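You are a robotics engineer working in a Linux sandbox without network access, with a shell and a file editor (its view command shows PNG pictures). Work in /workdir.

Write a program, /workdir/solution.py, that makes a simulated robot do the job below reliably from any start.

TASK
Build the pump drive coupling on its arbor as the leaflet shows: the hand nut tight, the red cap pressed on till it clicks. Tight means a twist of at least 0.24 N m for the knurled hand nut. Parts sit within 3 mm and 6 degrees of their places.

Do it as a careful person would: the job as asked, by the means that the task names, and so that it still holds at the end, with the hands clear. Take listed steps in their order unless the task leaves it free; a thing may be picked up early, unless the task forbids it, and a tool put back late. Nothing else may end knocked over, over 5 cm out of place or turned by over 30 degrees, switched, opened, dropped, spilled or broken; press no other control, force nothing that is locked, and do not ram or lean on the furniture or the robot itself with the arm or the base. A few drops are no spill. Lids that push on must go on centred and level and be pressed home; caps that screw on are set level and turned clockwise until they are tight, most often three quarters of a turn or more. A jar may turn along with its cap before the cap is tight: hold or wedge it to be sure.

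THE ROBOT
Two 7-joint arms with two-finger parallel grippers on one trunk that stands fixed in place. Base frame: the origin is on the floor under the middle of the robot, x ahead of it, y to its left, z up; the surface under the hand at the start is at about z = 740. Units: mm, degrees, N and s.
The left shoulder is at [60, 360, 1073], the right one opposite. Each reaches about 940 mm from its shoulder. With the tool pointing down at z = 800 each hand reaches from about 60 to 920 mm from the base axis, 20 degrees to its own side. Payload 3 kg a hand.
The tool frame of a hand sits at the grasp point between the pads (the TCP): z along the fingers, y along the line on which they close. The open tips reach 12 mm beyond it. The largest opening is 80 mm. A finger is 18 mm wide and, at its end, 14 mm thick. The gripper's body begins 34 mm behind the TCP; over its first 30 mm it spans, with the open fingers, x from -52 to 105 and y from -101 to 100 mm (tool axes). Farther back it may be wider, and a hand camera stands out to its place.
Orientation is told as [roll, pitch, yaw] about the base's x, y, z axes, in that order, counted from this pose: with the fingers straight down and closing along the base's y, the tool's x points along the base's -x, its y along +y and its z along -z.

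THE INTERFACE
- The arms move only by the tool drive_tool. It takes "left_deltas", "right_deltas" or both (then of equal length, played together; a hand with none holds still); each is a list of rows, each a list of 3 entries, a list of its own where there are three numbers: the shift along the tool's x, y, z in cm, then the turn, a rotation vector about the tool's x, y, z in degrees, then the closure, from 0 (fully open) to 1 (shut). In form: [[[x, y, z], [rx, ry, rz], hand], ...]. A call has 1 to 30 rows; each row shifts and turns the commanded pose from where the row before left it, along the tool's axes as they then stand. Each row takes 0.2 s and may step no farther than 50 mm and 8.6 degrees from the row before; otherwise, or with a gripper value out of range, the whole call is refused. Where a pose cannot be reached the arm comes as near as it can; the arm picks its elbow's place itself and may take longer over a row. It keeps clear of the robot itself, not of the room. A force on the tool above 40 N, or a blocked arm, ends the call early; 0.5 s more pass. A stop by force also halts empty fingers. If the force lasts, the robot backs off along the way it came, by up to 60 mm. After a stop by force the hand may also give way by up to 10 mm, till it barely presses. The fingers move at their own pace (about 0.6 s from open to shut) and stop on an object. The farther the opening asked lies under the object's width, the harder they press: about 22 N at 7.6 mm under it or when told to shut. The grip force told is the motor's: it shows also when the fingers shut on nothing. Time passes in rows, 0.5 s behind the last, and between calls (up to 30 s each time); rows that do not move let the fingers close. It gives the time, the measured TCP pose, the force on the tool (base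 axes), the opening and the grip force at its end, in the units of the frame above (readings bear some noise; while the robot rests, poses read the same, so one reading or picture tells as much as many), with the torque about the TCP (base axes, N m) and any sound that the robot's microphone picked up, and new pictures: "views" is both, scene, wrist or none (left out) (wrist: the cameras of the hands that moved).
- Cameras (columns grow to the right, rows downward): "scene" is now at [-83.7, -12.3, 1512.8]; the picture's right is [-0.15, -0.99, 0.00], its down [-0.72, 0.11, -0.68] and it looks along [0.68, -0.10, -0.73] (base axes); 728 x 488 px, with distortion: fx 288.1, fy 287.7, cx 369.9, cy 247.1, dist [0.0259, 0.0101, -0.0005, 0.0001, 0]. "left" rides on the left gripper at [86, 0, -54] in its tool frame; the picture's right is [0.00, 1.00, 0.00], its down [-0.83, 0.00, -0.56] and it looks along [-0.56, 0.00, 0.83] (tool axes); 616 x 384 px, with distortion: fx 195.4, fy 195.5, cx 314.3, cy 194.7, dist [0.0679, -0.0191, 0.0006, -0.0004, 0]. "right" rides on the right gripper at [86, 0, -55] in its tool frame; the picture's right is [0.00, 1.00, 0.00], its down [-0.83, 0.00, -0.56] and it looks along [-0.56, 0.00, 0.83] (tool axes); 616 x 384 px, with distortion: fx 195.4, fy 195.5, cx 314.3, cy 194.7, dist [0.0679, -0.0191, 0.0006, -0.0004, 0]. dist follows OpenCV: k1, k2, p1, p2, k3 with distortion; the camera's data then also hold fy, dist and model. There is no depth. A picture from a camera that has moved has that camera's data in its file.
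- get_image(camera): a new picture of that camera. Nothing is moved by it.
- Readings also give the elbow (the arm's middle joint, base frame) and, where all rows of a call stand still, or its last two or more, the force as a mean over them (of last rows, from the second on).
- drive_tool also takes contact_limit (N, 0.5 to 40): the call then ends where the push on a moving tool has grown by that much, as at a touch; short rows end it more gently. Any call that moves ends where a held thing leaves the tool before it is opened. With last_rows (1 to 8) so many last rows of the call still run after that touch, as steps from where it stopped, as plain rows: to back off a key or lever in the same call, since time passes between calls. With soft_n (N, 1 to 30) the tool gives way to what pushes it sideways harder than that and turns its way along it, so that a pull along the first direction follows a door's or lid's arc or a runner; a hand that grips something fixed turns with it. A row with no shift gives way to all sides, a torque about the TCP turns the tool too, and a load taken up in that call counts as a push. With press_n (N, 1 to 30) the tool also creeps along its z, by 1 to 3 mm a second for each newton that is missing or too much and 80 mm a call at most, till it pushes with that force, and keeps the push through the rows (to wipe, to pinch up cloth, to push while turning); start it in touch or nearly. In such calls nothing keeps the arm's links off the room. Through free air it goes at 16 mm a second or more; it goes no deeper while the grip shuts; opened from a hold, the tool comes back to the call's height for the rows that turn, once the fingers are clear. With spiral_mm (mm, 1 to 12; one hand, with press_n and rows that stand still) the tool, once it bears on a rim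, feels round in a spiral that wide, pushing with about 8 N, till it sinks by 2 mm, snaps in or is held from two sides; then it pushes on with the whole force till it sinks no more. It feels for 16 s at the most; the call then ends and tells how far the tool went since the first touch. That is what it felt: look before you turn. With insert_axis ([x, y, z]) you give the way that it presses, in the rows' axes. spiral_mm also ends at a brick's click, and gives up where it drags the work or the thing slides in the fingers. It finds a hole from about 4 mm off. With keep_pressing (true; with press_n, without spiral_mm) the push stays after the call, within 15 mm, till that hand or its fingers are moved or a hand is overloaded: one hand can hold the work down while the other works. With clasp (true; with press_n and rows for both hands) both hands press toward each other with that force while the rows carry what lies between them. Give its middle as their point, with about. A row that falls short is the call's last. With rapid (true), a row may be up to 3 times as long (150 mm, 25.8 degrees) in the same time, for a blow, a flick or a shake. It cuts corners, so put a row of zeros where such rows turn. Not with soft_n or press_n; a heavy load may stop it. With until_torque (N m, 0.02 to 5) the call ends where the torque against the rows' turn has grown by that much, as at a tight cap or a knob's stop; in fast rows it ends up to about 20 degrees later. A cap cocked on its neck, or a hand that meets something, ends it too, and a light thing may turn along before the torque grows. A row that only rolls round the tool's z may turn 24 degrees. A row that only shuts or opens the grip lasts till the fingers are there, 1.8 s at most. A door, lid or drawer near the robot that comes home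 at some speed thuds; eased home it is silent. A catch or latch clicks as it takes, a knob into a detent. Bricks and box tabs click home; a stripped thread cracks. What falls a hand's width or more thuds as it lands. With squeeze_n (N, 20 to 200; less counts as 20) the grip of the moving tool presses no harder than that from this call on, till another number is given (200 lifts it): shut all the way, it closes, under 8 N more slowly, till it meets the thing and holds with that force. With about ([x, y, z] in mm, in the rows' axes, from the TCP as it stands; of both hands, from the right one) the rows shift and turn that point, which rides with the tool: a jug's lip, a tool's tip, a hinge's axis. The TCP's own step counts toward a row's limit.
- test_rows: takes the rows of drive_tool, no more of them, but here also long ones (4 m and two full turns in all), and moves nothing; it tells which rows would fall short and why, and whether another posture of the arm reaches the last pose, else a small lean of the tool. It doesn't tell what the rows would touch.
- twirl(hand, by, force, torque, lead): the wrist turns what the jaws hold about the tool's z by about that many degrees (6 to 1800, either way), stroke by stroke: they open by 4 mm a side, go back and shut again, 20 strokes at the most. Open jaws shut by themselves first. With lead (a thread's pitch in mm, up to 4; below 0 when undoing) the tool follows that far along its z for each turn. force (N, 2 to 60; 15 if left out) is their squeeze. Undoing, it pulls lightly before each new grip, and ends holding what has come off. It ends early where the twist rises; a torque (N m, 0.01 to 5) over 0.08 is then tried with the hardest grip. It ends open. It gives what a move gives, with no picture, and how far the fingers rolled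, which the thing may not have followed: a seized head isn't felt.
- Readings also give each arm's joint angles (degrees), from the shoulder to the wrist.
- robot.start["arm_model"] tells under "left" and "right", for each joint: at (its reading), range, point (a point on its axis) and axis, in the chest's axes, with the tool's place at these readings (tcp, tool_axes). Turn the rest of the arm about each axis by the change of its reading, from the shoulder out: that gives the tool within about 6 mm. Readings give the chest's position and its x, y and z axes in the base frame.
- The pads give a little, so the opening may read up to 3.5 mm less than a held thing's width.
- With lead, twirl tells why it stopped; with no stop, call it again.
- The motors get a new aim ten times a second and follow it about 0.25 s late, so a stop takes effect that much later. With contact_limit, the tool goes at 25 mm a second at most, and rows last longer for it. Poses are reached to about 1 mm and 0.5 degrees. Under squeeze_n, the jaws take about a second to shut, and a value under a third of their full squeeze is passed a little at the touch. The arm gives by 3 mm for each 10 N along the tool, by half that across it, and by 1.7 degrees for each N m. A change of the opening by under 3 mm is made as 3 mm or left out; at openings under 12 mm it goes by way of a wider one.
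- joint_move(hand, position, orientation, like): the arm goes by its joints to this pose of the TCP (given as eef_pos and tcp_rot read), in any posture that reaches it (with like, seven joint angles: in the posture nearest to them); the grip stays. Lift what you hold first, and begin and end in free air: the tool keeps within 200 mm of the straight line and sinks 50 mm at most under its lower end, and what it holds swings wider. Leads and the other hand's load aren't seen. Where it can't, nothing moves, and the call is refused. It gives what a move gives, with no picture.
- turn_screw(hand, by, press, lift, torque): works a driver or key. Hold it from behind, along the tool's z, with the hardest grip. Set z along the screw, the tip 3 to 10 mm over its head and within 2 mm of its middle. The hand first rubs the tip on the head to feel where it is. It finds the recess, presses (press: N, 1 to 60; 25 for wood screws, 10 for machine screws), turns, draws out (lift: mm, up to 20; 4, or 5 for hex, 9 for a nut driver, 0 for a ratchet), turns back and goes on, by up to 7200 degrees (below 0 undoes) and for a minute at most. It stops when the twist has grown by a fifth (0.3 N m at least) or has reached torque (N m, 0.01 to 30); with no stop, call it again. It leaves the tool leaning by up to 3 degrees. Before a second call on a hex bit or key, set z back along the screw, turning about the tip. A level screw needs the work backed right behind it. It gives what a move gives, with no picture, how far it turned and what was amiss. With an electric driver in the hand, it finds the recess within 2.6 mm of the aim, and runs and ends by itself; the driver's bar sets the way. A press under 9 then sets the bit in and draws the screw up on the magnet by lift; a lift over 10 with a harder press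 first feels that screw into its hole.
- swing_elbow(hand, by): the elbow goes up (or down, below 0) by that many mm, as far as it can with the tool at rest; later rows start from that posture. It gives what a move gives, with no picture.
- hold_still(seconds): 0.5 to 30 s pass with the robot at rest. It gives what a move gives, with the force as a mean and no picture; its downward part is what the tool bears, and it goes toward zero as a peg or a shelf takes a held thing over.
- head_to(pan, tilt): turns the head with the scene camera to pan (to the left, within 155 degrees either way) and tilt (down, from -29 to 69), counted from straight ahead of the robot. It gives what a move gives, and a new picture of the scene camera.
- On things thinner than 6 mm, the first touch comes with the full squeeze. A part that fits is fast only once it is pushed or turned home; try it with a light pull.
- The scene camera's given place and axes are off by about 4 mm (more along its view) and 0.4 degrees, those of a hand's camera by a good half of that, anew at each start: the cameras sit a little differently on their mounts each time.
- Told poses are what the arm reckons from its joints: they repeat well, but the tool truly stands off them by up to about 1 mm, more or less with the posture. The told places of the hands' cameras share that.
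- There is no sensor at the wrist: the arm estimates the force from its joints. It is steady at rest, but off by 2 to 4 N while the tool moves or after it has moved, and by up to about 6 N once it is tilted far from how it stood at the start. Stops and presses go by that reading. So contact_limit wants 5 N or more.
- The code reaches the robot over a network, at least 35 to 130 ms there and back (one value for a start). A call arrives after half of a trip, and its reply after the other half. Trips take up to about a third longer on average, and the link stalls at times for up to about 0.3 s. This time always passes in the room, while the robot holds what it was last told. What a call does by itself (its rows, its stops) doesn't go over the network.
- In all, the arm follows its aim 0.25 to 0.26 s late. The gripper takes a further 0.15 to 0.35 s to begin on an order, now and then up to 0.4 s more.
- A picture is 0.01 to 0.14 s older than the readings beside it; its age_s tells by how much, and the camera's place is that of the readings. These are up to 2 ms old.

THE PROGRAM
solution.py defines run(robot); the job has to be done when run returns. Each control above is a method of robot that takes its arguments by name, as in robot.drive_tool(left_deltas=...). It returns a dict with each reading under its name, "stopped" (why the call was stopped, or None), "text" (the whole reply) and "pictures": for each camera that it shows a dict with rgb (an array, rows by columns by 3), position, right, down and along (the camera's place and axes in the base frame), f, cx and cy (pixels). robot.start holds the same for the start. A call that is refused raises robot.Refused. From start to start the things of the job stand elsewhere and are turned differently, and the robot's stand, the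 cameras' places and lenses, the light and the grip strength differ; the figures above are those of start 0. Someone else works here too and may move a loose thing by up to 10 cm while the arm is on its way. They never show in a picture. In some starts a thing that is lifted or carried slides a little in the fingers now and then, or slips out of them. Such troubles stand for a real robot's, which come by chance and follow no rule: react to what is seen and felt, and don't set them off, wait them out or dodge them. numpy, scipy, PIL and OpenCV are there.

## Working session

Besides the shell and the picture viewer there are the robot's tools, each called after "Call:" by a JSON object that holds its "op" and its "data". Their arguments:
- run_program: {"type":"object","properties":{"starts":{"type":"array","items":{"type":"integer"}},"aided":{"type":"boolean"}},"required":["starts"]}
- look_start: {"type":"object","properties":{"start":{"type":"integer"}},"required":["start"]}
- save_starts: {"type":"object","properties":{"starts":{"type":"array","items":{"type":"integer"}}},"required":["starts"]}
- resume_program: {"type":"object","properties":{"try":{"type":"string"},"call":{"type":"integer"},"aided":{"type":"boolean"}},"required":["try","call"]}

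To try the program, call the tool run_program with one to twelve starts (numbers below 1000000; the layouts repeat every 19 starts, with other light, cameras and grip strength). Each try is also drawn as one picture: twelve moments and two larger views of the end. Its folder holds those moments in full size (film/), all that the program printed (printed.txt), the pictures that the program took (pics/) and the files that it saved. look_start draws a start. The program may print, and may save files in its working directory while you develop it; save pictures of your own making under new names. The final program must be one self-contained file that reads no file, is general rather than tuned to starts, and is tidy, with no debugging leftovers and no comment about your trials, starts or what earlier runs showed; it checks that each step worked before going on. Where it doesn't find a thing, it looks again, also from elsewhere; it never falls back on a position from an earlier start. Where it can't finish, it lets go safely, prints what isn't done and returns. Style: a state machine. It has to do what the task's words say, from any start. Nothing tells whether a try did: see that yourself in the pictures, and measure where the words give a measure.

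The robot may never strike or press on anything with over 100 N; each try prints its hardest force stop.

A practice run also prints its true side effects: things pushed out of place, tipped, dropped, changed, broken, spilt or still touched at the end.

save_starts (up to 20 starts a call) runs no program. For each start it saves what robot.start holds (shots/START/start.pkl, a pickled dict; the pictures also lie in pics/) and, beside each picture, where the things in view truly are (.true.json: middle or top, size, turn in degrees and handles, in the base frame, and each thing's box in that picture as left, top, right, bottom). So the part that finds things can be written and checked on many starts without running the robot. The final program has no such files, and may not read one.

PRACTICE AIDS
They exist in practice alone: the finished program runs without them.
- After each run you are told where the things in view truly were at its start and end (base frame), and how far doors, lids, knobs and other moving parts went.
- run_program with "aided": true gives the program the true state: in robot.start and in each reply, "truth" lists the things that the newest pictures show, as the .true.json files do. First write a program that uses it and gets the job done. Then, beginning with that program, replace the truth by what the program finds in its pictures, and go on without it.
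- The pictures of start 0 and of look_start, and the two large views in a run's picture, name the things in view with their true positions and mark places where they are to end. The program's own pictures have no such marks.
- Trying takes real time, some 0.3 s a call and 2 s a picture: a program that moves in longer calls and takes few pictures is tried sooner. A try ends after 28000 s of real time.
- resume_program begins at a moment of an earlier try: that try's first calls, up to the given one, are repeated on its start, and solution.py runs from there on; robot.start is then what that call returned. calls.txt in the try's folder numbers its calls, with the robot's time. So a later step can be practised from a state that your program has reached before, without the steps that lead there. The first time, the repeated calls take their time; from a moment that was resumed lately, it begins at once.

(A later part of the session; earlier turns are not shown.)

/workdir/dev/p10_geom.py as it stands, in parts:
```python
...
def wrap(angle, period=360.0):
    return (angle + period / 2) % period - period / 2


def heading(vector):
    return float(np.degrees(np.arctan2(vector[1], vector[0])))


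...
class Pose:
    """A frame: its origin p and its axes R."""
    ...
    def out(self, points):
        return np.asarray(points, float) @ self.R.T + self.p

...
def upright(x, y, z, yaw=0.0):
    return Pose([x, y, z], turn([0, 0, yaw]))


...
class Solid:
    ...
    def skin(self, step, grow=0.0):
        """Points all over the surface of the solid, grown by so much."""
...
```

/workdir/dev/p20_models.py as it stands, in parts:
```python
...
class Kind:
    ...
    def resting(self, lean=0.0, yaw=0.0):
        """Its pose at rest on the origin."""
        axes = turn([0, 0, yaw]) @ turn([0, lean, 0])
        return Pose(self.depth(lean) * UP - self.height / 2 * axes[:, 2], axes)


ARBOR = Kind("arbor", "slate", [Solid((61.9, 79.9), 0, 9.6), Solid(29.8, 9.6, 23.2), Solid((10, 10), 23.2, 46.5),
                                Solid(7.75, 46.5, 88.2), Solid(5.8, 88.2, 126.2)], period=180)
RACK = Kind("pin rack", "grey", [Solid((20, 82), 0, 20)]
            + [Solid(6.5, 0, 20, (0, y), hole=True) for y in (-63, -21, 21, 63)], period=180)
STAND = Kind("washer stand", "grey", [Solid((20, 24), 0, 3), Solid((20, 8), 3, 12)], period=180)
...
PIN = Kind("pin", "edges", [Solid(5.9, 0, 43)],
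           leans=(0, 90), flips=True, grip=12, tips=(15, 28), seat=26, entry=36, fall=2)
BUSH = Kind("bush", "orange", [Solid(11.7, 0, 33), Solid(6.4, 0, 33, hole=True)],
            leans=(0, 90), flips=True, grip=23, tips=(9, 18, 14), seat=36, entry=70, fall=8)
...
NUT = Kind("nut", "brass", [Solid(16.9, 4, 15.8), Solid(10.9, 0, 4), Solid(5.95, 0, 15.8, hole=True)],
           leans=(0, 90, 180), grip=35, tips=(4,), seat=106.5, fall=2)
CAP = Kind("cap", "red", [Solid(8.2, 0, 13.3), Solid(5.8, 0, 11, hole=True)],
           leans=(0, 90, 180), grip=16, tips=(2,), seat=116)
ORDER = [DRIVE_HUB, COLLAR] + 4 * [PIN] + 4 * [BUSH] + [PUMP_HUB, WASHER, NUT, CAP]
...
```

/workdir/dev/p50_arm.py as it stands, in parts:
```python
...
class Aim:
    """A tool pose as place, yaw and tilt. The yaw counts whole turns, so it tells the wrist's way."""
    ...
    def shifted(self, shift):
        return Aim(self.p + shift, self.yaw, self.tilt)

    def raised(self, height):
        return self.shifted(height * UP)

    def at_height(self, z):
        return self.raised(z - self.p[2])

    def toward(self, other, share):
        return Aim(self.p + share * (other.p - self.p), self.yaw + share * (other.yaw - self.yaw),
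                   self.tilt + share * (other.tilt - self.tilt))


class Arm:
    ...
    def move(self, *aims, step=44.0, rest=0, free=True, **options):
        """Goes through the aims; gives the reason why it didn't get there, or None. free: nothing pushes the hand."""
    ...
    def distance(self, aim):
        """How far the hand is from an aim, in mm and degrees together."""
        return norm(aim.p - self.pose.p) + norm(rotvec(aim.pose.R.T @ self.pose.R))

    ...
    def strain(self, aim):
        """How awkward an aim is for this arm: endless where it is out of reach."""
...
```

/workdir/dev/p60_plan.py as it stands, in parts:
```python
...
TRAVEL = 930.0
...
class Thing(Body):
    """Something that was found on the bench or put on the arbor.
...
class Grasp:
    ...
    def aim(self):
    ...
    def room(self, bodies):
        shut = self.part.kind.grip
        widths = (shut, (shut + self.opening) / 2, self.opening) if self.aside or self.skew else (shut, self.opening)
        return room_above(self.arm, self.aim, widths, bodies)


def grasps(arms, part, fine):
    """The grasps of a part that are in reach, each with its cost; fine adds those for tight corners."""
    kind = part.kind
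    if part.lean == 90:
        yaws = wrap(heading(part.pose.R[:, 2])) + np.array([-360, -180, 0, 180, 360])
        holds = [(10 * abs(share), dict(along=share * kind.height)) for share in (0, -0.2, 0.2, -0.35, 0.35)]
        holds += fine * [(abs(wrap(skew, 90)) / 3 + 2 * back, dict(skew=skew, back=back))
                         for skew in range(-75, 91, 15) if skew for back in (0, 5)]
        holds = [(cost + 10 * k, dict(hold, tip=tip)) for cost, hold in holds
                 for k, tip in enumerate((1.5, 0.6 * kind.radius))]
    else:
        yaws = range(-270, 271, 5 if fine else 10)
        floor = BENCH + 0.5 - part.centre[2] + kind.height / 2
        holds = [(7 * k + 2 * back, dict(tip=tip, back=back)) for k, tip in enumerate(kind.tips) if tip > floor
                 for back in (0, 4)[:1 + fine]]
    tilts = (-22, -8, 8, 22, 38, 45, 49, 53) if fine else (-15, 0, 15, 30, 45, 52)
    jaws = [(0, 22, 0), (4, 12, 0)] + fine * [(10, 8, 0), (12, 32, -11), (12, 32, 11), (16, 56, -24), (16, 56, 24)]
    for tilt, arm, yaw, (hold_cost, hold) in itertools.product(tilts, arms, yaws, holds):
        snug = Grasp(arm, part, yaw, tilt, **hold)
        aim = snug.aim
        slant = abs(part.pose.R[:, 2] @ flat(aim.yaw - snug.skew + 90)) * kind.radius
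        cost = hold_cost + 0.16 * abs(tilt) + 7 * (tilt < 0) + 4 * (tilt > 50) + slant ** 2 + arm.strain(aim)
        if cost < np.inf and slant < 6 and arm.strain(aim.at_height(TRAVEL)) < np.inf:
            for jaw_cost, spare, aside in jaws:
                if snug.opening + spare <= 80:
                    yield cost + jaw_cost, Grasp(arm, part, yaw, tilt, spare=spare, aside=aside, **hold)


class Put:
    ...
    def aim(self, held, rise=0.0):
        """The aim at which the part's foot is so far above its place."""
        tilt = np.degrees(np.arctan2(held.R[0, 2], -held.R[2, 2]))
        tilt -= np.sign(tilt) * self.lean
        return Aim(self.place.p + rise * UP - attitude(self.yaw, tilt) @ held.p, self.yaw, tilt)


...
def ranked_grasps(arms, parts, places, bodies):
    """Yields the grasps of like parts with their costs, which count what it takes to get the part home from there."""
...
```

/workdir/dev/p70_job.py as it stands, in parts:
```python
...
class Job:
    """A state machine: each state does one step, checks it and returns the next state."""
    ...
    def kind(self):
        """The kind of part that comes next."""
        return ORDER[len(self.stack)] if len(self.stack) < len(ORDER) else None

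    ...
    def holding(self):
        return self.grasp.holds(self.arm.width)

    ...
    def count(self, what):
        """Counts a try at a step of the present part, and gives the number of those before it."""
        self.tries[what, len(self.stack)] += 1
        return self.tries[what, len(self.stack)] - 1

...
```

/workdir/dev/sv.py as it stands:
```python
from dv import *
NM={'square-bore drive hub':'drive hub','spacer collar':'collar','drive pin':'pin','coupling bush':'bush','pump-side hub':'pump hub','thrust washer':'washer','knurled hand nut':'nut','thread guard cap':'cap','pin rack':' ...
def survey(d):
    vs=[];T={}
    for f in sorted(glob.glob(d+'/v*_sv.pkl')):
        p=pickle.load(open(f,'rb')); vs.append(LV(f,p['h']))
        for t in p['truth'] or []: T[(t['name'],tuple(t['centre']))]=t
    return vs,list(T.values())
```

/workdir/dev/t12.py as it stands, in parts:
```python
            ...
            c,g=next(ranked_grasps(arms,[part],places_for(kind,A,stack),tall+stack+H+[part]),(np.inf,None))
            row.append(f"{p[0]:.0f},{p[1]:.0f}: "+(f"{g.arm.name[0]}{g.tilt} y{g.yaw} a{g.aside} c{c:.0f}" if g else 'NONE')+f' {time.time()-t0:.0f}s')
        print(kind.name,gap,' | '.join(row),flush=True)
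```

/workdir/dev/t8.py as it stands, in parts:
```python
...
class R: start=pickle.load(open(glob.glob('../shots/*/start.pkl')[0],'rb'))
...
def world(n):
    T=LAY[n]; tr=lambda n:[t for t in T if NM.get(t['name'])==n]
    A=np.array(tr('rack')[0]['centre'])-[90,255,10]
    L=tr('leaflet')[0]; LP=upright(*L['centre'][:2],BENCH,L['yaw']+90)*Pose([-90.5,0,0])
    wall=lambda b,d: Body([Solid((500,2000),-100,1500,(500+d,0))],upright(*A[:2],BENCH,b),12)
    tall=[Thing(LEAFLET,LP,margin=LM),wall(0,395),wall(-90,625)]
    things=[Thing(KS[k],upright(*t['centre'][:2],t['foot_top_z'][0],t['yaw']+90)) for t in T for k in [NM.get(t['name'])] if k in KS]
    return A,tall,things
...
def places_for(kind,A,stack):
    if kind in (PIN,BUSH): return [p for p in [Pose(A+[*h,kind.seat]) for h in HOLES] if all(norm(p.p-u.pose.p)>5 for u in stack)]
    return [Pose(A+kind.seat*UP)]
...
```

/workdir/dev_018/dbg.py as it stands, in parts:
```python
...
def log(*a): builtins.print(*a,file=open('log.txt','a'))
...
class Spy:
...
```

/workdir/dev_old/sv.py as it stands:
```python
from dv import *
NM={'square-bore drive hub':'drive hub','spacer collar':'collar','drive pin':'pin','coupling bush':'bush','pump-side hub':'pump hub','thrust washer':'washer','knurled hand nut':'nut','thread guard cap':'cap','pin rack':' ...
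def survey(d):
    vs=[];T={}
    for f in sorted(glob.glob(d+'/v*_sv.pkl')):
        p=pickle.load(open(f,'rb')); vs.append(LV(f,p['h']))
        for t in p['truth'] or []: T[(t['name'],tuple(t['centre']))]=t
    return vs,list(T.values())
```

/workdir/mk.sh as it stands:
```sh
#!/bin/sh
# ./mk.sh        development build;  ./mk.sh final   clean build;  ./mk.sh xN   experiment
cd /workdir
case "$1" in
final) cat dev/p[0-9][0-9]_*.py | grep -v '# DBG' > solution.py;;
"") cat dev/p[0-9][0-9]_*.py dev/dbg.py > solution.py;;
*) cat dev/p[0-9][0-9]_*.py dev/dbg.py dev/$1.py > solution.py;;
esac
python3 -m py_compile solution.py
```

```bash
cd /workdir/dev; sed -i 's/(16, 56, -24), (16, 56, 24)/(16, 57, -24), (16, 57, 24)/' p60_plan.py; cat > t14.py <<'E'
from t8 import *
rng=np.random.default_rng(int(sys.argv[1])); T0=time.time(); N=collections.Counter()
while time.time()-T0<float(sys.argv[2]):
    n=rng.integers(19); A,tall,things=world(n); kind=[PIN,BUSH,PIN,BUSH,CAP,NUT][rng.integers(6)]
    tall[0].margin=3
    stack=[Thing(ARBOR,Pose(A),margin=1)]
    for k in ORDER[:ORDER.index(kind)+rng.integers(ORDER.count(kind))]:
        pl=places_for(k,A,stack)[0]; stack.append(Thing(k,pl if k is not NUT else pl.raised(-10.5),margin=1))
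    H=[t for t in things if t.kind in (RACK,STAND)]
    if not any(t.kind is RACK for t in H): H.append(Thing(RACK,upright(*(A+[90,255,0]),0)))
    pose=kind.resting(90,rng.uniform(0,180)).shifted(A+[rng.uniform(-90,260),rng.uniform(-250,330),0])
    B=tall+stack+H; gap=min(b.distance(pose.out(kind.solids[0].skin(3))).min() for b in B)
    if gap<0 or gap>50: continue
    part=Thing(kind,pose); t0=time.time()
    c,g=next(ranked_grasps(arms,[part],places_for(kind,A,stack),B+[part]),(np.inf,None))
    near=min(B,key=lambda b:b.distance(pose.out(kind.solids[0].skin(3))).min())
    r='NONE' if not g else 'skew' if g.skew else 'ok'; N[r]+=1
    if r!='ok': print(n,kind.name,np.round(part.centre-A),round(wrap(heading(pose.R[:,2]),180)),getattr(near,'kind',None) and near.kind.name,f'gap {gap:.0f}',(f"{g.arm.name[0]}{g.tilt} y{g.yaw:.0f} sk{g.skew} a{g.aside} c{c:.0f} r{g.room(B):.1f}" if g else 'NONE'),f'{time.time()-t0:.0f}s',flush=True)
print(N)
E
export OMP_NUM_THREADS=1; (timeout 570 python3 t14.py 1 420 > /tmp/a.txt 2>&1 &) ; timeout 570 python3 t14.py 2 440 > /tmp/b.txt 2>&1; cat /tmp/a.txt /tmp/b.txt
```

```text
1 pin [ 185. -139.    6.] -57 leaflet gap 1 r-22 y-57 sk60 a0 c155 r0.6 3s
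17 pin [58. 92.  6.] -19 arbor gap 4 l8 y-199 sk90 a0 c130 r1.5 8s
0 cap [ -33. -236.    8.] -55 washer stand gap 10 r8 y-55 sk75 a0 c130 r4.4 2s
18 bush [ 127. -105.   12.] -79 leaflet gap 26 r-8 y-79 sk90 a0 c132 r17.8 1s
6 cap [192. 232.   8.] 23 leaflet gap 18 l-8 y-157 sk90 a0 c134 r12.6 1s
8 pin [131. -29.   6.] 79 leaflet gap 49 r8 y-101 sk90 a0 c127 r12.0 1s
17 bush [134. -27.  12.] 86 leaflet gap 42 r22 y86 sk90 a0 c135 r3.3 3s
4 pin [122. 173.   6.] 59 pin rack gap 5 l8 y59 sk-75 a0 c136 r1.4 2s
15 cap [186. -41.   8.] 87 leaflet gap 3 NONE 2s
18 nut [ 151. -123.   17.] 61 leaflet gap 3 r-22 y61 sk-60 a0 c149 r2.7 1s
5 pin [207. 163.   6.] 42 leaflet gap 39 l-8 y-138 sk90 a0 c135 r11.3 4s
13 nut [166.  -0.  17.] 80 leaflet gap 25 r22 y260 sk-75 a0 c156 r1.2 1s
2 cap [191. -17.   8.] -64 leaflet gap 5 r-8 y-64 sk60 a0 c170 r0.3 1s
9 pin [162. 197.   6.] 76 leaflet gap 15 l-8 y-104 sk90 a0 c131 r5.9 4s
4 nut [ 203. -244.   17.] -5 leaflet gap 4 r38 y-185 sk90 a0 c140 r5.7 2s
17 nut [ 250. -246.   17.] -46 leaflet gap 9 NONE 1s
13 bush [164. 190.  12.] -88 leaflet gap 30 l38 y-88 sk-60 a0 c143 r5.8 1s
6 bush [151. -53.  12.] 85 leaflet gap 39 r8 y-95 sk90 a0 c128 r17.0 3s
16 cap [ 89. -36.   8.] -69 arbor gap 17 l8 y-249 sk75 a24 c167 r1.1 2s
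10 pin [ 175. -223.    6.] 64 leaflet gap 16 r-8 y64 sk-75 a0 c135 r8.9 1s
16 bush [179. -84.  12.] -80 leaflet gap 13 r38 y100 sk90 a-11 c152 r3.3 1s
8 bush [ 149. -114.   12.] 84 leaflet gap 29 r8 y-96 sk90 a0 c128 r6.5 3s
14 bush [ 173. -174.   12.] 67 leaflet gap 16 r38 y67 sk90 a0 c135 r4.5 1s
18 pin [100.  -7.   6.] -75 arbor gap 27 r22 y105 sk90 a11 c144 r4.4 1s
7 bush [ 92. -32.  12.] 74 arbor gap 14 l-8 y-286 sk90 a0 c137 r7.2 3s
2 bush [ 187. -220.   12.] -59 leaflet gap 10 r-22 y-59 sk90 a0 c134 r4.2 3s
6 nut [84. 88. 17.] -18 arbor gap 10 l8 y-198 sk90 a0 c127 r5.8 5s
16 bush [ 81. 157.  12.] -13 pin rack gap 1 l8 y-13 sk-75 a0 c133 r2.2 3s
0 bush [ 83. -64.  12.] 64 arbor gap 4 r8 y244 sk-75 a0 c130 r6.0 1s
9 cap [141.  89.   8.] 89 leaflet gap 36 l8 y-91 sk90 a0 c126 r11.9 2s
3 cap [141.  51.   8.] -38 leaflet gap 33 r22 y142 sk75 a0 c142 r5.1 1s
10 cap [ 74. -49.   8.] 41 arbor gap 2 r22 y41 sk-45 a0 c161 r1.3 2s
11 cap [-18.  97.   8.] 2 arbor gap 9 l-22 y-178 sk90 a0 c137 r2.4 2s
16 nut [ 20. 125.  17.] 6 arbor gap 29 l8 y-174 sk90 a0 c122 r12.1 1s
16 bush [110.  14.  12.] -73 arbor gap 32 l8 y-253 sk90 a0 c126 r15.3 1s
15 bush [150.  -1.  12.] -75 leaflet gap 29 r8 y-75 sk90 a0 c129 r8.0 4s
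9 cap [142. 145.   8.] -57 leaflet gap 33 l8 y-57 sk75 a0 c131 r7.7 1s
1 cap [151.  98.   8.] 67 leaflet gap 38 l-8 y-113 sk90 a0 c130 r15.6 1s
7 nut [ 184. -147.   17.] 59 leaflet gap 6 l38 y-121 sk-60 a0 c147 r7.0 1s
9 bush [ 230. -246.   12.] 85 leaflet gap 33 r-22 y85 sk-15 a0 c146 r4.2 1s
18 cap [ 59. 197.   8.] 18 pin rack gap 2 l8 y-162 sk-15 a0 c145 r2.4 2s
13 nut [ 35. 134.  17.] -5 arbor gap 37 l8 y-185 sk90 a0 c123 r20.0 5s
8 bush [155. -22.  12.] -89 leaflet gap 27 l38 y-269 sk90 a0 c145 r0.9 3s
4 cap [139. 212.   8.] 50 pin rack gap 18 l8 y50 sk-75 a0 c134 r2.7 1s
6 pin [ 229. -231.    6.] -52 leaflet gap 1 r45 y-52 sk-60 a-11 c178 r1.9 4s
16 bush [115.  -0.  12.] -86 arbor gap 41 l8 y-266 sk90 a0 c127 r15.3 4s
18 pin [-44. -88.   6.] 1 arbor gap 2 r22 y1 sk90 a0 c136 r0.7 5s
Counter({'ok': 145, 'skew': 45, 'NONE': 2})
12 cap [132. 311.   8.] 76 pin rack gap 12 l8 y76 sk-75 a0 c130 r8.5 2s
16 pin [118. 250.   6.] -87 pin rack gap 1 NONE 5s
18 bush [235. 205.  12.] 53 leaflet gap 45 l38 y-307 sk90 a0 c143 r4.5 0s
5 pin [ 180. -213.    6.] -79 leaflet gap 3 r45 y101 sk75 a0 c176 r2.1 3s
3 nut [144. 274.  17.] 82 pin rack gap 17 l22 y-278 sk90 a0 c128 r11.6 1s
16 cap [ -1. 110.   8.] 16 arbor gap 20 l-8 y-164 sk90 a0 c129 r10.4 1s
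2 cap [102. -82.   8.] 35 arbor gap 30 r8 y35 sk90 a0 c122 r15.2 1s
7 pin [   4. -100.    6.] -5 arbor gap 12 r8 y-5 sk90 a0 c124 r6.4 5s
4 nut [145. 175.  17.] 62 pin rack gap 18 l8 y-118 sk90 a0 c130 r2.9 1s
16 nut [-4. 97. 17.] -2 arbor gap 2 l45 y-2 sk90 a0 c135 r4.8 5s
18 cap [ 140. -124.    8.] 65 leaflet gap 18 r-8 y65 sk-75 a0 c140 r8.0 1s
16 nut [141.  66.  17.] 87 leaflet gap 46 l22 y-273 sk90 a0 c135 r1.7 3s
14 nut [ -19. -121.   17.] -19 arbor gap 23 r8 y-19 sk90 a0 c123 r8.1 5s
9 pin [ 151. -190.    6.] -68 leaflet gap 25 r-8 y-68 sk90 a0 c131 r18.0 2s
17 pin [124. 236.   6.] -87 pin rack gap 7 l8 y-87 sk90 a0 c136 r4.2 5s
0 nut [92. 23. 17.] 73 arbor gap 13 r22 y-107 sk90 a0 c135 r3.0 3s
18 nut [239. 186.  17.] 17 leaflet gap 30 NONE 1s
18 cap [147.  63.   8.] 88 leaflet gap 10 l-22 y-92 sk90 a24 c172 r1.0 1s
4 nut [ -60. -105.   17.] -26 arbor gap 7 r8 y-26 sk90 a0 c124 r7.4 5s
4 bush [155. 152.  12.] -54 leaflet gap 10 l-8 y-54 sk60 a0 c140 r9.0 1s
8 bush [ 81. -10.  12.] 84 arbor gap 6 r8 y84 sk90 a0 c132 r1.3 2s
5 bush [209. 123.  12.] 9 leaflet gap 5 l38 y9 sk90 a11 c178 r1.8 3s
6 pin [200. 214.   6.] 35 leaflet gap 1 l45 y-145 sk-75 a0 c171 r0.9 4s
16 pin [150. -25.   6.] 66 leaflet gap 37 l22 y-294 sk90 a0 c136 r3.9 0s
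1 nut [ 190. -125.   17.] -25 leaflet gap 4 r-22 y-25 sk30 a0 c173 r0.2 4s
3 bush [56. 93. 12.] -10 arbor gap 0 l-8 y-190 sk90 a0 c138 r2.4 6s
16 cap [168.  29.   8.] 51 leaflet gap 25 l22 y-309 sk90 a24 c153 r5.4 1s
9 bush [113. -10.  12.] 62 arbor gap 33 l8 y-298 sk90 a0 c128 r5.8 2s
18 bush [  47. -102.   12.] 27 arbor gap 5 r8 y27 sk90 a0 c125 r5.1 6s
6 nut [170.  51.  17.] 52 leaflet gap 19 r38 y232 sk-75 a0 c145 r1.5 1s
5 cap [136. 316.   8.] -75 pin rack gap 16 l8 y-75 sk90 a0 c125 r7.0 2s
3 nut [197. 227.  17.] 38 leaflet gap 29 l45 y-142 sk-75 a0 c156 r2.1 1s
1 bush [ -42. -105.   12.] 0 arbor gap 14 r8 y-0 sk90 a0 c122 r11.9 7s
4 pin [160. -22.   6.] 52 leaflet gap 9 l38 y-128 sk-30 a0 c146 r2.5 3s
18 nut [-34. 109.  17.] 18 arbor gap 12 l-8 y-162 sk90 a0 c130 r7.5 2s
11 pin [-83. -47.   6.] -71 arbor gap 8 r8 y-71 sk75 a0 c128 r9.2 4s
8 bush [168. 112.  12.] -74 leaflet gap 18 l-8 y-74 sk90 a0 c138 r5.6 1s
13 nut [181. 146.  17.] -81 leaflet gap 12 l38 y-261 sk90 a0 c147 r0.4 0s
4 pin [128. 102.   6.] -61 leaflet gap 37 l8 y-61 sk90 a0 c129 r3.6 1s
4 cap [78. 81.  8.] -61 arbor gap 6 l8 y-241 sk75 a0 c131 r4.5 1s
12 cap [ 144. -174.    8.] 66 leaflet gap 44 r22 y66 sk90 a0 c125 r11.9 1s
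1 cap [169.   5.   8.] 35 leaflet gap 21 l-8 y35 sk-15 a0 c147 r2.4 1s
1 pin [ 189. -113.    6.] -82 leaflet gap 4 l38 y-262 sk75 a0 c176 r0.8 1s
10 cap [121.  37.   8.] -56 arbor gap 49 r8 y124 sk90 a0 c128 r12.0 3s
16 bush [234. 260.  12.] -60 leaflet gap 30 l45 y-240 sk45 a0 c186 r1.4 1s
1 nut [85. 54. 17.] 84 arbor gap 7 l-8 y-276 sk90 a0 c134 r6.5 3s
15 pin [-70. -84.   6.] -52 arbor gap 3 r8 y-52 sk90 a0 c126 r3.1 6s
13 pin [190.  22.   6.] 83 leaflet gap 8 r38 y83 sk90 a-11 c168 r0.7 1s
18 cap [111.  75.   8.] -81 arbor gap 40 l22 y-261 sk90 a0 c129 r6.7 1s
9 bush [151.   9.  12.] -80 leaflet gap 24 l8 y-80 sk90 a0 c141 r4.8 1s
10 bush [185. -60.  12.] 78 leaflet gap 9 r-8 y78 sk-75 a0 c139 r6.0 4s
9 cap [171. 187.   8.] 54 leaflet gap 8 l-8 y54 sk-60 a0 c148 r1.2 1s
6 bush [188. 146.  12.] -61 leaflet gap 2 l-8 y-61 sk60 a0 c150 r2.6 1s
17 pin [147.  74.   6.] -58 leaflet gap 23 l8 y-58 sk75 a0 c135 r4.6 1s
13 cap [81. 22.  8.] -26 arbor gap 10 r-8 y154 sk15 a-24 c173 r2.7 5s
Counter({'ok': 148, 'skew': 53, 'NONE': 2})
```

```bash
cd /workdir; cat > dev/x7.py <<'E'

_grasps=grasps
FORCE=[0]
def grasps(arms,part,fine):
    for c,g in _grasps(arms,part,fine):
        if FORCE[0] and part.lean==90 and g.skew!=FORCE[0]: continue
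        yield c,g
class DropJob(Job):
    def carry(self):
        if self.holding() and len(self.stack) in DROPS and self.count('dropped')<DROPS[len(self.stack)]:
            a=self.arm; f=RNG.uniform(0,0.6)
            a.move(a.aim.at_height(TRAVEL))
            end=Aim(self.arbor.pose.p,a.aim.yaw,a.aim.tilt).at_height(TRAVEL); mid=a.aim.toward(end,f); mid.tilt+=RNG.uniform(20,35)*(abs(mid.tilt)<30)
            if a.strain(mid)>8: mid.tilt=a.aim.tilt
            a.move(mid); a.closure=0.0; a.move(mid.toward(end,0.25),step=15,rest=3); log('   DROP (test) at',mid.p)
            FORCE[0]=int(RNG.choice([-75,-60,-45,-30,-15,15,30,45,60,75,90,90,90]))
            return self.lost
        if self.holding(): FORCE[0]=0
        return Job.carry(self)
    def survey(self):
        if self.tries['find the part where a hand can take it',len(self.stack)]>0: FORCE[0]=0
        return Job.survey(self)
def run(robot):
    global RNG,DROPS
    RNG=np.random.default_rng(int(abs(robot.start['left_eef_pos'][0])*10))
    DROPS={int(k):1 for k in RNG.choice([2,3,4,5],2,replace=False)}; DROPS.update({int(k):1 for k in RNG.choice([6,7,8,9],2,replace=False)}); DROPS[13]=1
    DropJob(Spy(robot)).run()
E
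./mk.sh
```

```text
(no output)
```

Call:
{"op": "run_program", "data": {"starts": [38], "aided": true}}

```text
start 38: the program ran to its end; ended at 991 s after 451 calls; force stops 0; side effects: none; picture: runs/033_start38/film.png
truly, at the start (base frame, mm): drive pin middle [761.0, -117.0, 762.0], turned -132.0 degrees; coupling bush middle [554.0, -218.0, 757.0], turned 105.0 degrees; drive pin middle [662.0, 15.0, 762.0], turned -90.0 degrees; coupling bush middle [749.0, -57.0, 757.0], turned 65.0 degrees; drive pin middle [627.0, 174.0, 762.0], turned -58.0 degrees; coupling bush middle [827.0, -422.0, 757.0], turned -90.0 degrees; drive pin middle [464.0, -88.0, 762.0], turned -160.0 degrees; coupling bush middle [486.0, -396.0, 757.0], turned -148.0 degrees; square-bore drive hub middle [557.0, 62.0, 753.0], turned 66.0 degrees; spacer collar middle [639.0, 235.0, 745.0], turned 168.0 degrees; pump-side hub middle [682.0, -439.0, 756.0], turned -179.0 degrees; thrust washer middle [642.0, -346.0, 754.0], turned -85.0 degrees; knurled hand nut middle [661.0, -275.0, 748.0], turned 8.0 degrees; thread guard cap middle [785.0, 229.0, 747.0], turned -105.0 degrees; washer stand middle [642.0, -346.0, 746.0], turned -85.0 degrees; pin rack middle [725.0, 140.0, 750.0], turned -90.0 degrees
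truly, at the end (base frame, mm): drive pin middle [609.0, -141.0, 788.0], turned -73.0 degrees; coupling bush middle [661.0, -142.0, 793.0], turned 14.0 degrees; coupling bush middle [609.0, -141.0, 793.0], turned 89.0 degrees; drive pin middle [610.0, -88.0, 788.0], turned 149.0 degrees; coupling bush middle [610.0, -88.0, 793.0], turned -171.0 degrees; drive pin middle [662.0, -89.0, 788.0], turned -178.0 degrees; coupling bush middle [662.0, -89.0, 793.0], turned -128.0 degrees; square-bore drive hub middle [635.0, -115.0, 777.0], turned -1.0 degrees; pump-side hub middle [635.0, -115.0, 816.0], turned 178.0 degrees; thrust washer middle [635.0, -115.0, 834.0], turned -21.0 degrees; knurled hand nut middle [635.0, -115.0, 844.0], turned -48.0 degrees; thread guard cap middle [635.0, -115.0, 863.0], turned -167.0 degrees
The coupling is built.
```

```bash
cd /workdir; python3 dev/tl.py 033_start38 6000; grep "  grasp" runs/033_start38/log.txt | grep -v "sk 0"; ./mk.sh x7
```

```text
033_start38 
#drive hub FIND_ARBOR g(r y150 t45 c15) p(t45) insp 
#collar g(l y-70 t0 c16) drop LOST SURVEY g(l y-70 t0 c16) insp 
#pin g(r y80 t15 c8) insp 
#pin g(r y120 t15 c9) insp 
#pin g(l y-60 t15 c12) sp>-1.5 insp 
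#pin g(l y-210 t30 c24) close(0.5 e[-0.5, -0.1, -0.5]) p(t30) insp 
#bush g(r y40 t15 c9) insp 
#bush g(r y60 t15 c9) insp 
#bush g(r y-10 t15 c17) drop RECOVER LOST SURVEY s(0.77 e2 t90) T(bush [748, -61, 752] 90) g(r y200 t15 c17) insp 
#bush STUDY st(l90 0.8 e[1.8 0.4 -0.3] t90) g(r y182 t15 c94) STAGE set down [419.65 20.8 754.73] 46.64 15.1 STUDY st(l90 0.87 e[-0.7 -0.8 -0.3] t90) g(l y-133 t45 c18) p(t-45) insp 
#pump hub g(r y90 t45 c10) p(t45) insp 
#washer g(r y10 t0 c9) insp 
#nut g(r y50 t0 c0) insp insp nut True [-0.17 -0.75 95.1] 0.68 err [1.6 0.5 -1.2] tilt 0 
#cap g(l y-10 t0 c8) sp>2.2 off [-0.5 0.5 -6.4] 6.99 insp 
#None
```

Call:
{"op": "run_program", "data": {"starts": [20,23,25,28,30,33], "aided": true}}

```text
start 20: the program ran to its end; ended at 1443 s after 603 calls; force stops 0; side effects: none; picture: runs/034_start20/film.png
truly, at the start (base frame, mm): drive pin middle [668.0, 287.0, 762.0], turned 124.0 degrees; coupling bush middle [602.0, -383.0, 757.0], turned 82.0 degrees; drive pin middle [727.0, 101.0, 762.0], turned 77.0 degrees; coupling bush middle [765.0, 42.0, 757.0], turned 19.0 degrees; drive pin middle [391.0, 250.0, 762.0], turned 34.0 degrees; coupling bush middle [596.0, -103.0, 757.0], turned 10.0 degrees; drive pin middle [797.0, 278.0, 762.0], turned -138.0 degrees; coupling bush middle [720.0, -79.0, 757.0], turned -109.0 degrees; square-bore drive hub middle [523.0, 192.0, 753.0], turned -150.0 degrees; spacer collar middle [514.0, -18.0, 745.0], turned -149.0 degrees; pump-side hub middle [713.0, -210.0, 756.0], turned 161.0 degrees; thrust washer middle [487.0, -248.0, 754.0], turned -95.0 degrees; knurled hand nut middle [494.0, -135.0, 748.0], turned -141.0 degrees; thread guard cap middle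 [626.0, 215.0, 747.0], turned -179.0 degrees; pin rack middle [725.0, 290.0, 750.0], turned -90.0 degrees; coupling leaflet middle [926.0, 35.0, 873.0], turned -90.0 degrees
truly, at the end (base frame, mm): drive pin middle [661.0, 9.0, 788.0], turned 103.0 degrees; coupling bush middle [602.0, -383.0, 757.0], turned 82.0 degrees; drive pin middle [661.0, 61.0, 788.0], turned -72.0 degrees; coupling bush middle [765.0, 42.0, 757.0], turned 19.0 degrees; drive pin middle [535.0, 25.0, 746.0], turned 83.0 degrees; coupling bush middle [596.0, -103.0, 757.0], turned 10.0 degrees; drive pin middle [609.0, 8.0, 788.0], turned -125.0 degrees; coupling bush middle [720.0, -79.0, 757.0], turned -109.0 degrees; square-bore drive hub middle [635.0, 35.0, 777.0], turned -180.0 degrees; spacer collar middle [635.0, 35.0, 795.0], turned 112.0 degrees; pump-side hub middle [713.0, -210.0, 756.0], turned 161.0 degrees; thrust washer middle [487.0, -248.0, 754.0], turned -95.0 degrees; knurled hand nut middle [494.0, -135.0, 748.0], turned -141.0 degrees; thread guard cap middle [626.0, 215.0, 747.0], turned -179.0 degrees
Not done: pin, bush, bush, bush, bush, pump hub, washer, nut, cap (8 tries to find the part where a hand can take it failed).

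start 23: the program ran to its end; ended at 1359 s after 584 calls; force stops 1, the hardest at 40 N; side effects: none; picture: runs/034_start23/film.png
truly, at the start (base frame, mm): drive pin middle [719.0, 180.0, 762.0], turned -37.0 degrees; coupling bush middle [572.0, -118.0, 757.0], turned -76.0 degrees; drive pin middle [750.0, 131.0, 762.0], turned 53.0 degrees; coupling bush middle [539.0, -266.0, 757.0], turned 163.0 degrees; drive pin middle [658.0, 387.0, 762.0], turned 76.0 degrees; coupling bush middle [757.0, 24.0, 757.0], turned 164.0 degrees; drive pin middle [504.0, 196.0, 762.0], turned 38.0 degrees; coupling bush middle [673.0, -108.0, 757.0], turned -180.0 degrees; square-bore drive hub middle [424.0, 341.0, 753.0], turned 13.0 degrees; spacer collar middle [664.0, 475.0, 745.0], turned 152.0 degrees; pump-side hub middle [449.0, 70.0, 756.0], turned 163.0 degrees; thrust washer middle [649.0, -250.0, 754.0], turned -92.0 degrees; knurled hand nut middle [499.0, -75.0, 748.0], turned 156.0 degrees; thread guard cap middle [668.0, 344.0, 747.0], turned 13.0 degrees; pin rack middle [725.0, 340.0, 750.0], turned -90.0 degrees; inlet dust cap middle [565.0, 660.0, 748.0], turned -90.0 degrees
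truly, at the end (base frame, mm): drive pin middle [610.0, 112.0, 788.0], turned 64.0 degrees; coupling bush middle [608.0, 60.0, 793.0], turned -87.0 degrees; coupling bush middle [610.0, 112.0, 793.0], turned -123.0 degrees; drive pin middle [662.0, 110.0, 788.0], turned 144.0 degrees; coupling bush middle [662.0, 110.0, 793.0], turned -5.0 degrees; drive pin middle [608.0, 60.0, 788.0], turned -22.0 degrees; coupling bush middle [660.0, 58.0, 793.0], turned -60.0 degrees; square-bore drive hub middle [635.0, 85.0, 777.0], turned -2.0 degrees; pump-side hub middle [635.0, 85.0, 816.0], turned 177.0 degrees; thrust washer middle [635.0, 86.0, 834.0], turned -20.0 degrees; knurled hand nut middle [635.0, 85.0, 844.0], turned 76.0 degrees; thread guard cap middle [635.0, 85.0, 863.0], turned 162.0 degrees
The coupling is built.

start 25: the program ran to its end; ended at 1545 s after 710 calls; force stops 0; side effects: none; picture: runs/034_start25/film.png
truly, at the start (base frame, mm): drive pin middle [650.0, 278.0, 762.0], turned -104.0 degrees; coupling bush middle [543.0, 18.0, 757.0], turned 41.0 degrees; drive pin middle [765.0, 6.0, 762.0], turned 105.0 degrees; coupling bush middle [531.0, -53.0, 757.0], turned -46.0 degrees; drive pin middle [822.0, 208.0, 762.0], turned -9.0 degrees; coupling bush middle [711.0, -275.0, 757.0], turned 63.0 degrees; drive pin middle [490.0, -62.0, 762.0], turned -140.0 degrees; coupling bush middle [804.0, -375.0, 757.0], turned 0.0 degrees; square-bore drive hub middle [614.0, 135.0, 753.0], turned -87.0 degrees; spacer collar middle [482.0, 0.0, 745.0], turned 98.0 degrees; pump-side hub middle [575.0, -215.0, 756.0], turned 72.0 degrees; thrust washer middle [544.0, -348.0, 754.0], turned -73.0 degrees; knurled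 hand nut middle [752.0, -196.0, 748.0], turned -91.0 degrees; thread guard cap middle [578.0, 232.0, 747.0], turned -81.0 degrees; washer stand middle [544.0, -348.0, 746.0], turned -73.0 degrees
truly, at the end (base frame, mm): drive pin middle [609.0, -39.0, 788.0], turned 75.0 degrees; coupling bush middle [662.0, -91.0, 793.0], turned 145.0 degrees; drive pin middle [609.0, -92.0, 788.0], turned 132.0 degrees; coupling bush middle [661.0, -39.0, 793.0], turned 73.0 degrees; coupling bush middle [609.0, -40.0, 793.0], turned 20.0 degrees; square-bore drive hub middle [635.0, -65.0, 777.0], turned 91.0 degrees; spacer collar middle [635.0, -65.0, 795.0], turned 79.0 degrees; pump-side hub middle [575.0, -215.0, 756.0], turned 72.0 degrees; thrust washer middle [544.0, -348.0, 754.0], turned -73.0 degrees; knurled hand nut middle [752.0, -196.0, 748.0], turned -91.0 degrees; thread guard cap middle [578.0, 232.0, 747.0], turned -81.0 degrees
Not done: bush, pump hub, washer, nut, cap (8 tries to find the part where a hand can take it failed).

start 28: the program ran to its end; ended at 1577 s after 725 calls; force stops 0; side effects: none; picture: runs/034_start28/film.png
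truly, at the start (base frame, mm): drive pin middle [635.0, 257.0, 762.0], turned -137.0 degrees; coupling bush middle [770.0, -58.0, 757.0], turned -99.0 degrees; drive pin middle [645.0, 210.0, 762.0], turned -146.0 degrees; coupling bush middle [647.0, -369.0, 757.0], turned 47.0 degrees; drive pin middle [773.0, 111.0, 762.0], turned 70.0 degrees; coupling bush middle [857.0, -340.0, 757.0], turned 39.0 degrees; drive pin middle [730.0, 118.0, 762.0], turned 138.0 degrees; coupling bush middle [575.0, -291.0, 757.0], turned -18.0 degrees; square-bore drive hub middle [549.0, 430.0, 753.0], turned 69.0 degrees; spacer collar middle [488.0, 125.0, 745.0], turned -130.0 degrees; pump-side hub middle [465.0, -83.0, 756.0], turned -135.0 degrees; thrust washer middle [675.0, -261.0, 754.0], turned -116.0 degrees; knurled hand nut middle [824.0, -173.0, 748.0], turned -64.0 degrees; thread guard cap middle [807.0, 382.0, 747.0], turned 99.0 degrees; washer stand middle [675.0, -261.0, 746.0], turned -116.0 degrees; pin rack middle [725.0, 340.0, 750.0], turned -90.0 degrees
truly, at the end (base frame, mm): coupling bush middle [610.0, 59.0, 793.0], turned 21.0 degrees; coupling bush middle [608.0, 111.0, 793.0], turned 159.0 degrees; coupling bush middle [662.0, 60.0, 793.0], turned -127.0 degrees; square-bore drive hub middle [635.0, 85.0, 777.0], turned 1.0 degrees; pump-side hub middle [635.0, 85.0, 816.0], turned 1.0 degrees; thrust washer middle [635.0, 85.0, 834.0], turned 9.0 degrees; knurled hand nut middle [635.0, 85.0, 844.0], turned -72.0 degrees; thread guard cap middle [635.0, 85.0, 863.0], turned -80.0 degrees
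The coupling is built.

start 30: the program ran to its end; ended at 1638 s after 726 calls; force stops 0; side effects: none; picture: runs/034_start30/film.png
truly, at the start (base frame, mm): drive pin middle [704.0, -29.0, 762.0], turned 41.0 degrees; coupling bush middle [769.0, -357.0, 757.0], turned 140.0 degrees; drive pin middle [470.0, 168.0, 762.0], turned 115.0 degrees; coupling bush middle [488.0, -398.0, 757.0], turned -65.0 degrees; drive pin middle [479.0, 120.0, 762.0], turned 13.0 degrees; coupling bush middle [548.0, -100.0, 757.0], turned -122.0 degrees; drive pin middle [743.0, -39.0, 762.0], turned -3.0 degrees; coupling bush middle [634.0, -130.0, 757.0], turned -106.0 degrees; square-bore drive hub middle [612.0, 173.0, 753.0], turned -67.0 degrees; spacer collar middle [536.0, 298.0, 745.0], turned -18.0 degrees; pump-side hub middle [701.0, -240.0, 756.0], turned 91.0 degrees; thrust washer middle [600.0, -324.0, 754.0], turned -89.0 degrees; knurled hand nut middle [706.0, -382.0, 748.0], turned 7.0 degrees; thread guard cap middle [447.0, -50.0, 747.0], turned -125.0 degrees; washer stand middle [600.0, -324.0, 746.0], turned -89.0 degrees; pin rack middle [725.0, 240.0, 750.0], turned -90.0 degrees
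truly, at the end (base frame, mm): drive pin middle [609.0, 11.0, 788.0], turned 32.0 degrees; coupling bush middle [1028.0, -629.0, 752.0], turned -54.0 degrees; coupling bush middle [661.0, 11.0, 793.0], turned -74.0 degrees; drive pin middle [661.0, 11.0, 788.0], turned 113.0 degrees; coupling bush middle [661.0, -42.0, 793.0], turned 144.0 degrees; drive pin middle [609.0, -41.0, 788.0], turned -156.0 degrees; coupling bush middle [609.0, 11.0, 793.0], turned -87.0 degrees; square-bore drive hub middle [635.0, -15.0, 777.0], turned -90.0 degrees; spacer collar middle [635.0, -15.0, 795.0], turned -89.0 degrees; pump-side hub middle [701.0, -240.0, 756.0], turned 91.0 degrees; thrust washer middle [600.0, -324.0, 754.0], turned -89.0 degrees; knurled hand nut middle [706.0, -382.0, 748.0], turned 7.0 degrees; thread guard cap middle [447.0, -49.0, 747.0], turned -126.0 degrees
Not done: bush, pump hub, washer, nut, cap (8 tries to find the part where a hand can take it failed).

start 33: the program ran to its end; ended at 1574 s after 709 calls; force stops 0; side effects: none; picture: runs/034_start33/film.png
truly, at the start (base frame, mm): drive pin middle [598.0, 249.0, 762.0], turned 0.0 degrees; coupling bush middle [604.0, -311.0, 757.0], turned -33.0 degrees; drive pin middle [557.0, 193.0, 762.0], turned 49.0 degrees; coupling bush middle [749.0, -92.0, 757.0], turned 58.0 degrees; drive pin middle [764.0, 24.0, 762.0], turned -1.0 degrees; coupling bush middle [703.0, -422.0, 757.0], turned 88.0 degrees; drive pin middle [500.0, 372.0, 762.0], turned 55.0 degrees; coupling bush middle [681.0, -231.0, 757.0], turned -159.0 degrees; square-bore drive hub middle [824.0, 344.0, 753.0], turned -101.0 degrees; spacer collar middle [449.0, 206.0, 745.0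], turned -87.0 degrees; pump-side hub middle [778.0, -309.0, 756.0], turned -5.0 degrees; thrust washer middle [597.0, -176.0, 754.0], turned -98.0 degrees; knurled hand nut middle [524.0, 22.0, 748.0], turned -84.0 degrees; thread guard cap middle [777.0, 78.0, 747.0], turned 91.0 degrees; washer stand middle [597.0, -176.0, 746.0], turned -98.0 degrees; coupling leaflet middle [929.0, 35.0, 873.0], turned -90.0 degrees
truly, at the end (base frame, mm): coupling bush middle [609.0, 9.0, 793.0], turned 76.0 degrees; drive pin middle [662.0, 60.0, 788.0], turned 146.0 degrees; coupling bush middle [661.0, 61.0, 793.0], turned -24.0 degrees; drive pin middle [608.0, 9.0, 788.0], turned -2.0 degrees; coupling bush middle [661.0, 8.0, 793.0], turned 17.0 degrees; drive pin middle [610.0, 61.0, 788.0], turned -133.0 degrees; coupling bush middle [609.0, 61.0, 793.0], turned 120.0 degrees; square-bore drive hub middle [635.0, 35.0, 777.0], turned 179.0 degrees; pump-side hub middle [635.0, 35.0, 816.0], turned -1.0 degrees; thrust washer middle [635.0, 34.0, 834.0], turned 16.0 degrees; knurled hand nut middle [635.0, 35.0, 844.0], turned 143.0 degrees; thread guard cap middle [635.0, 35.0, 863.0], turned 47.0 degrees
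The coupling is built.
```

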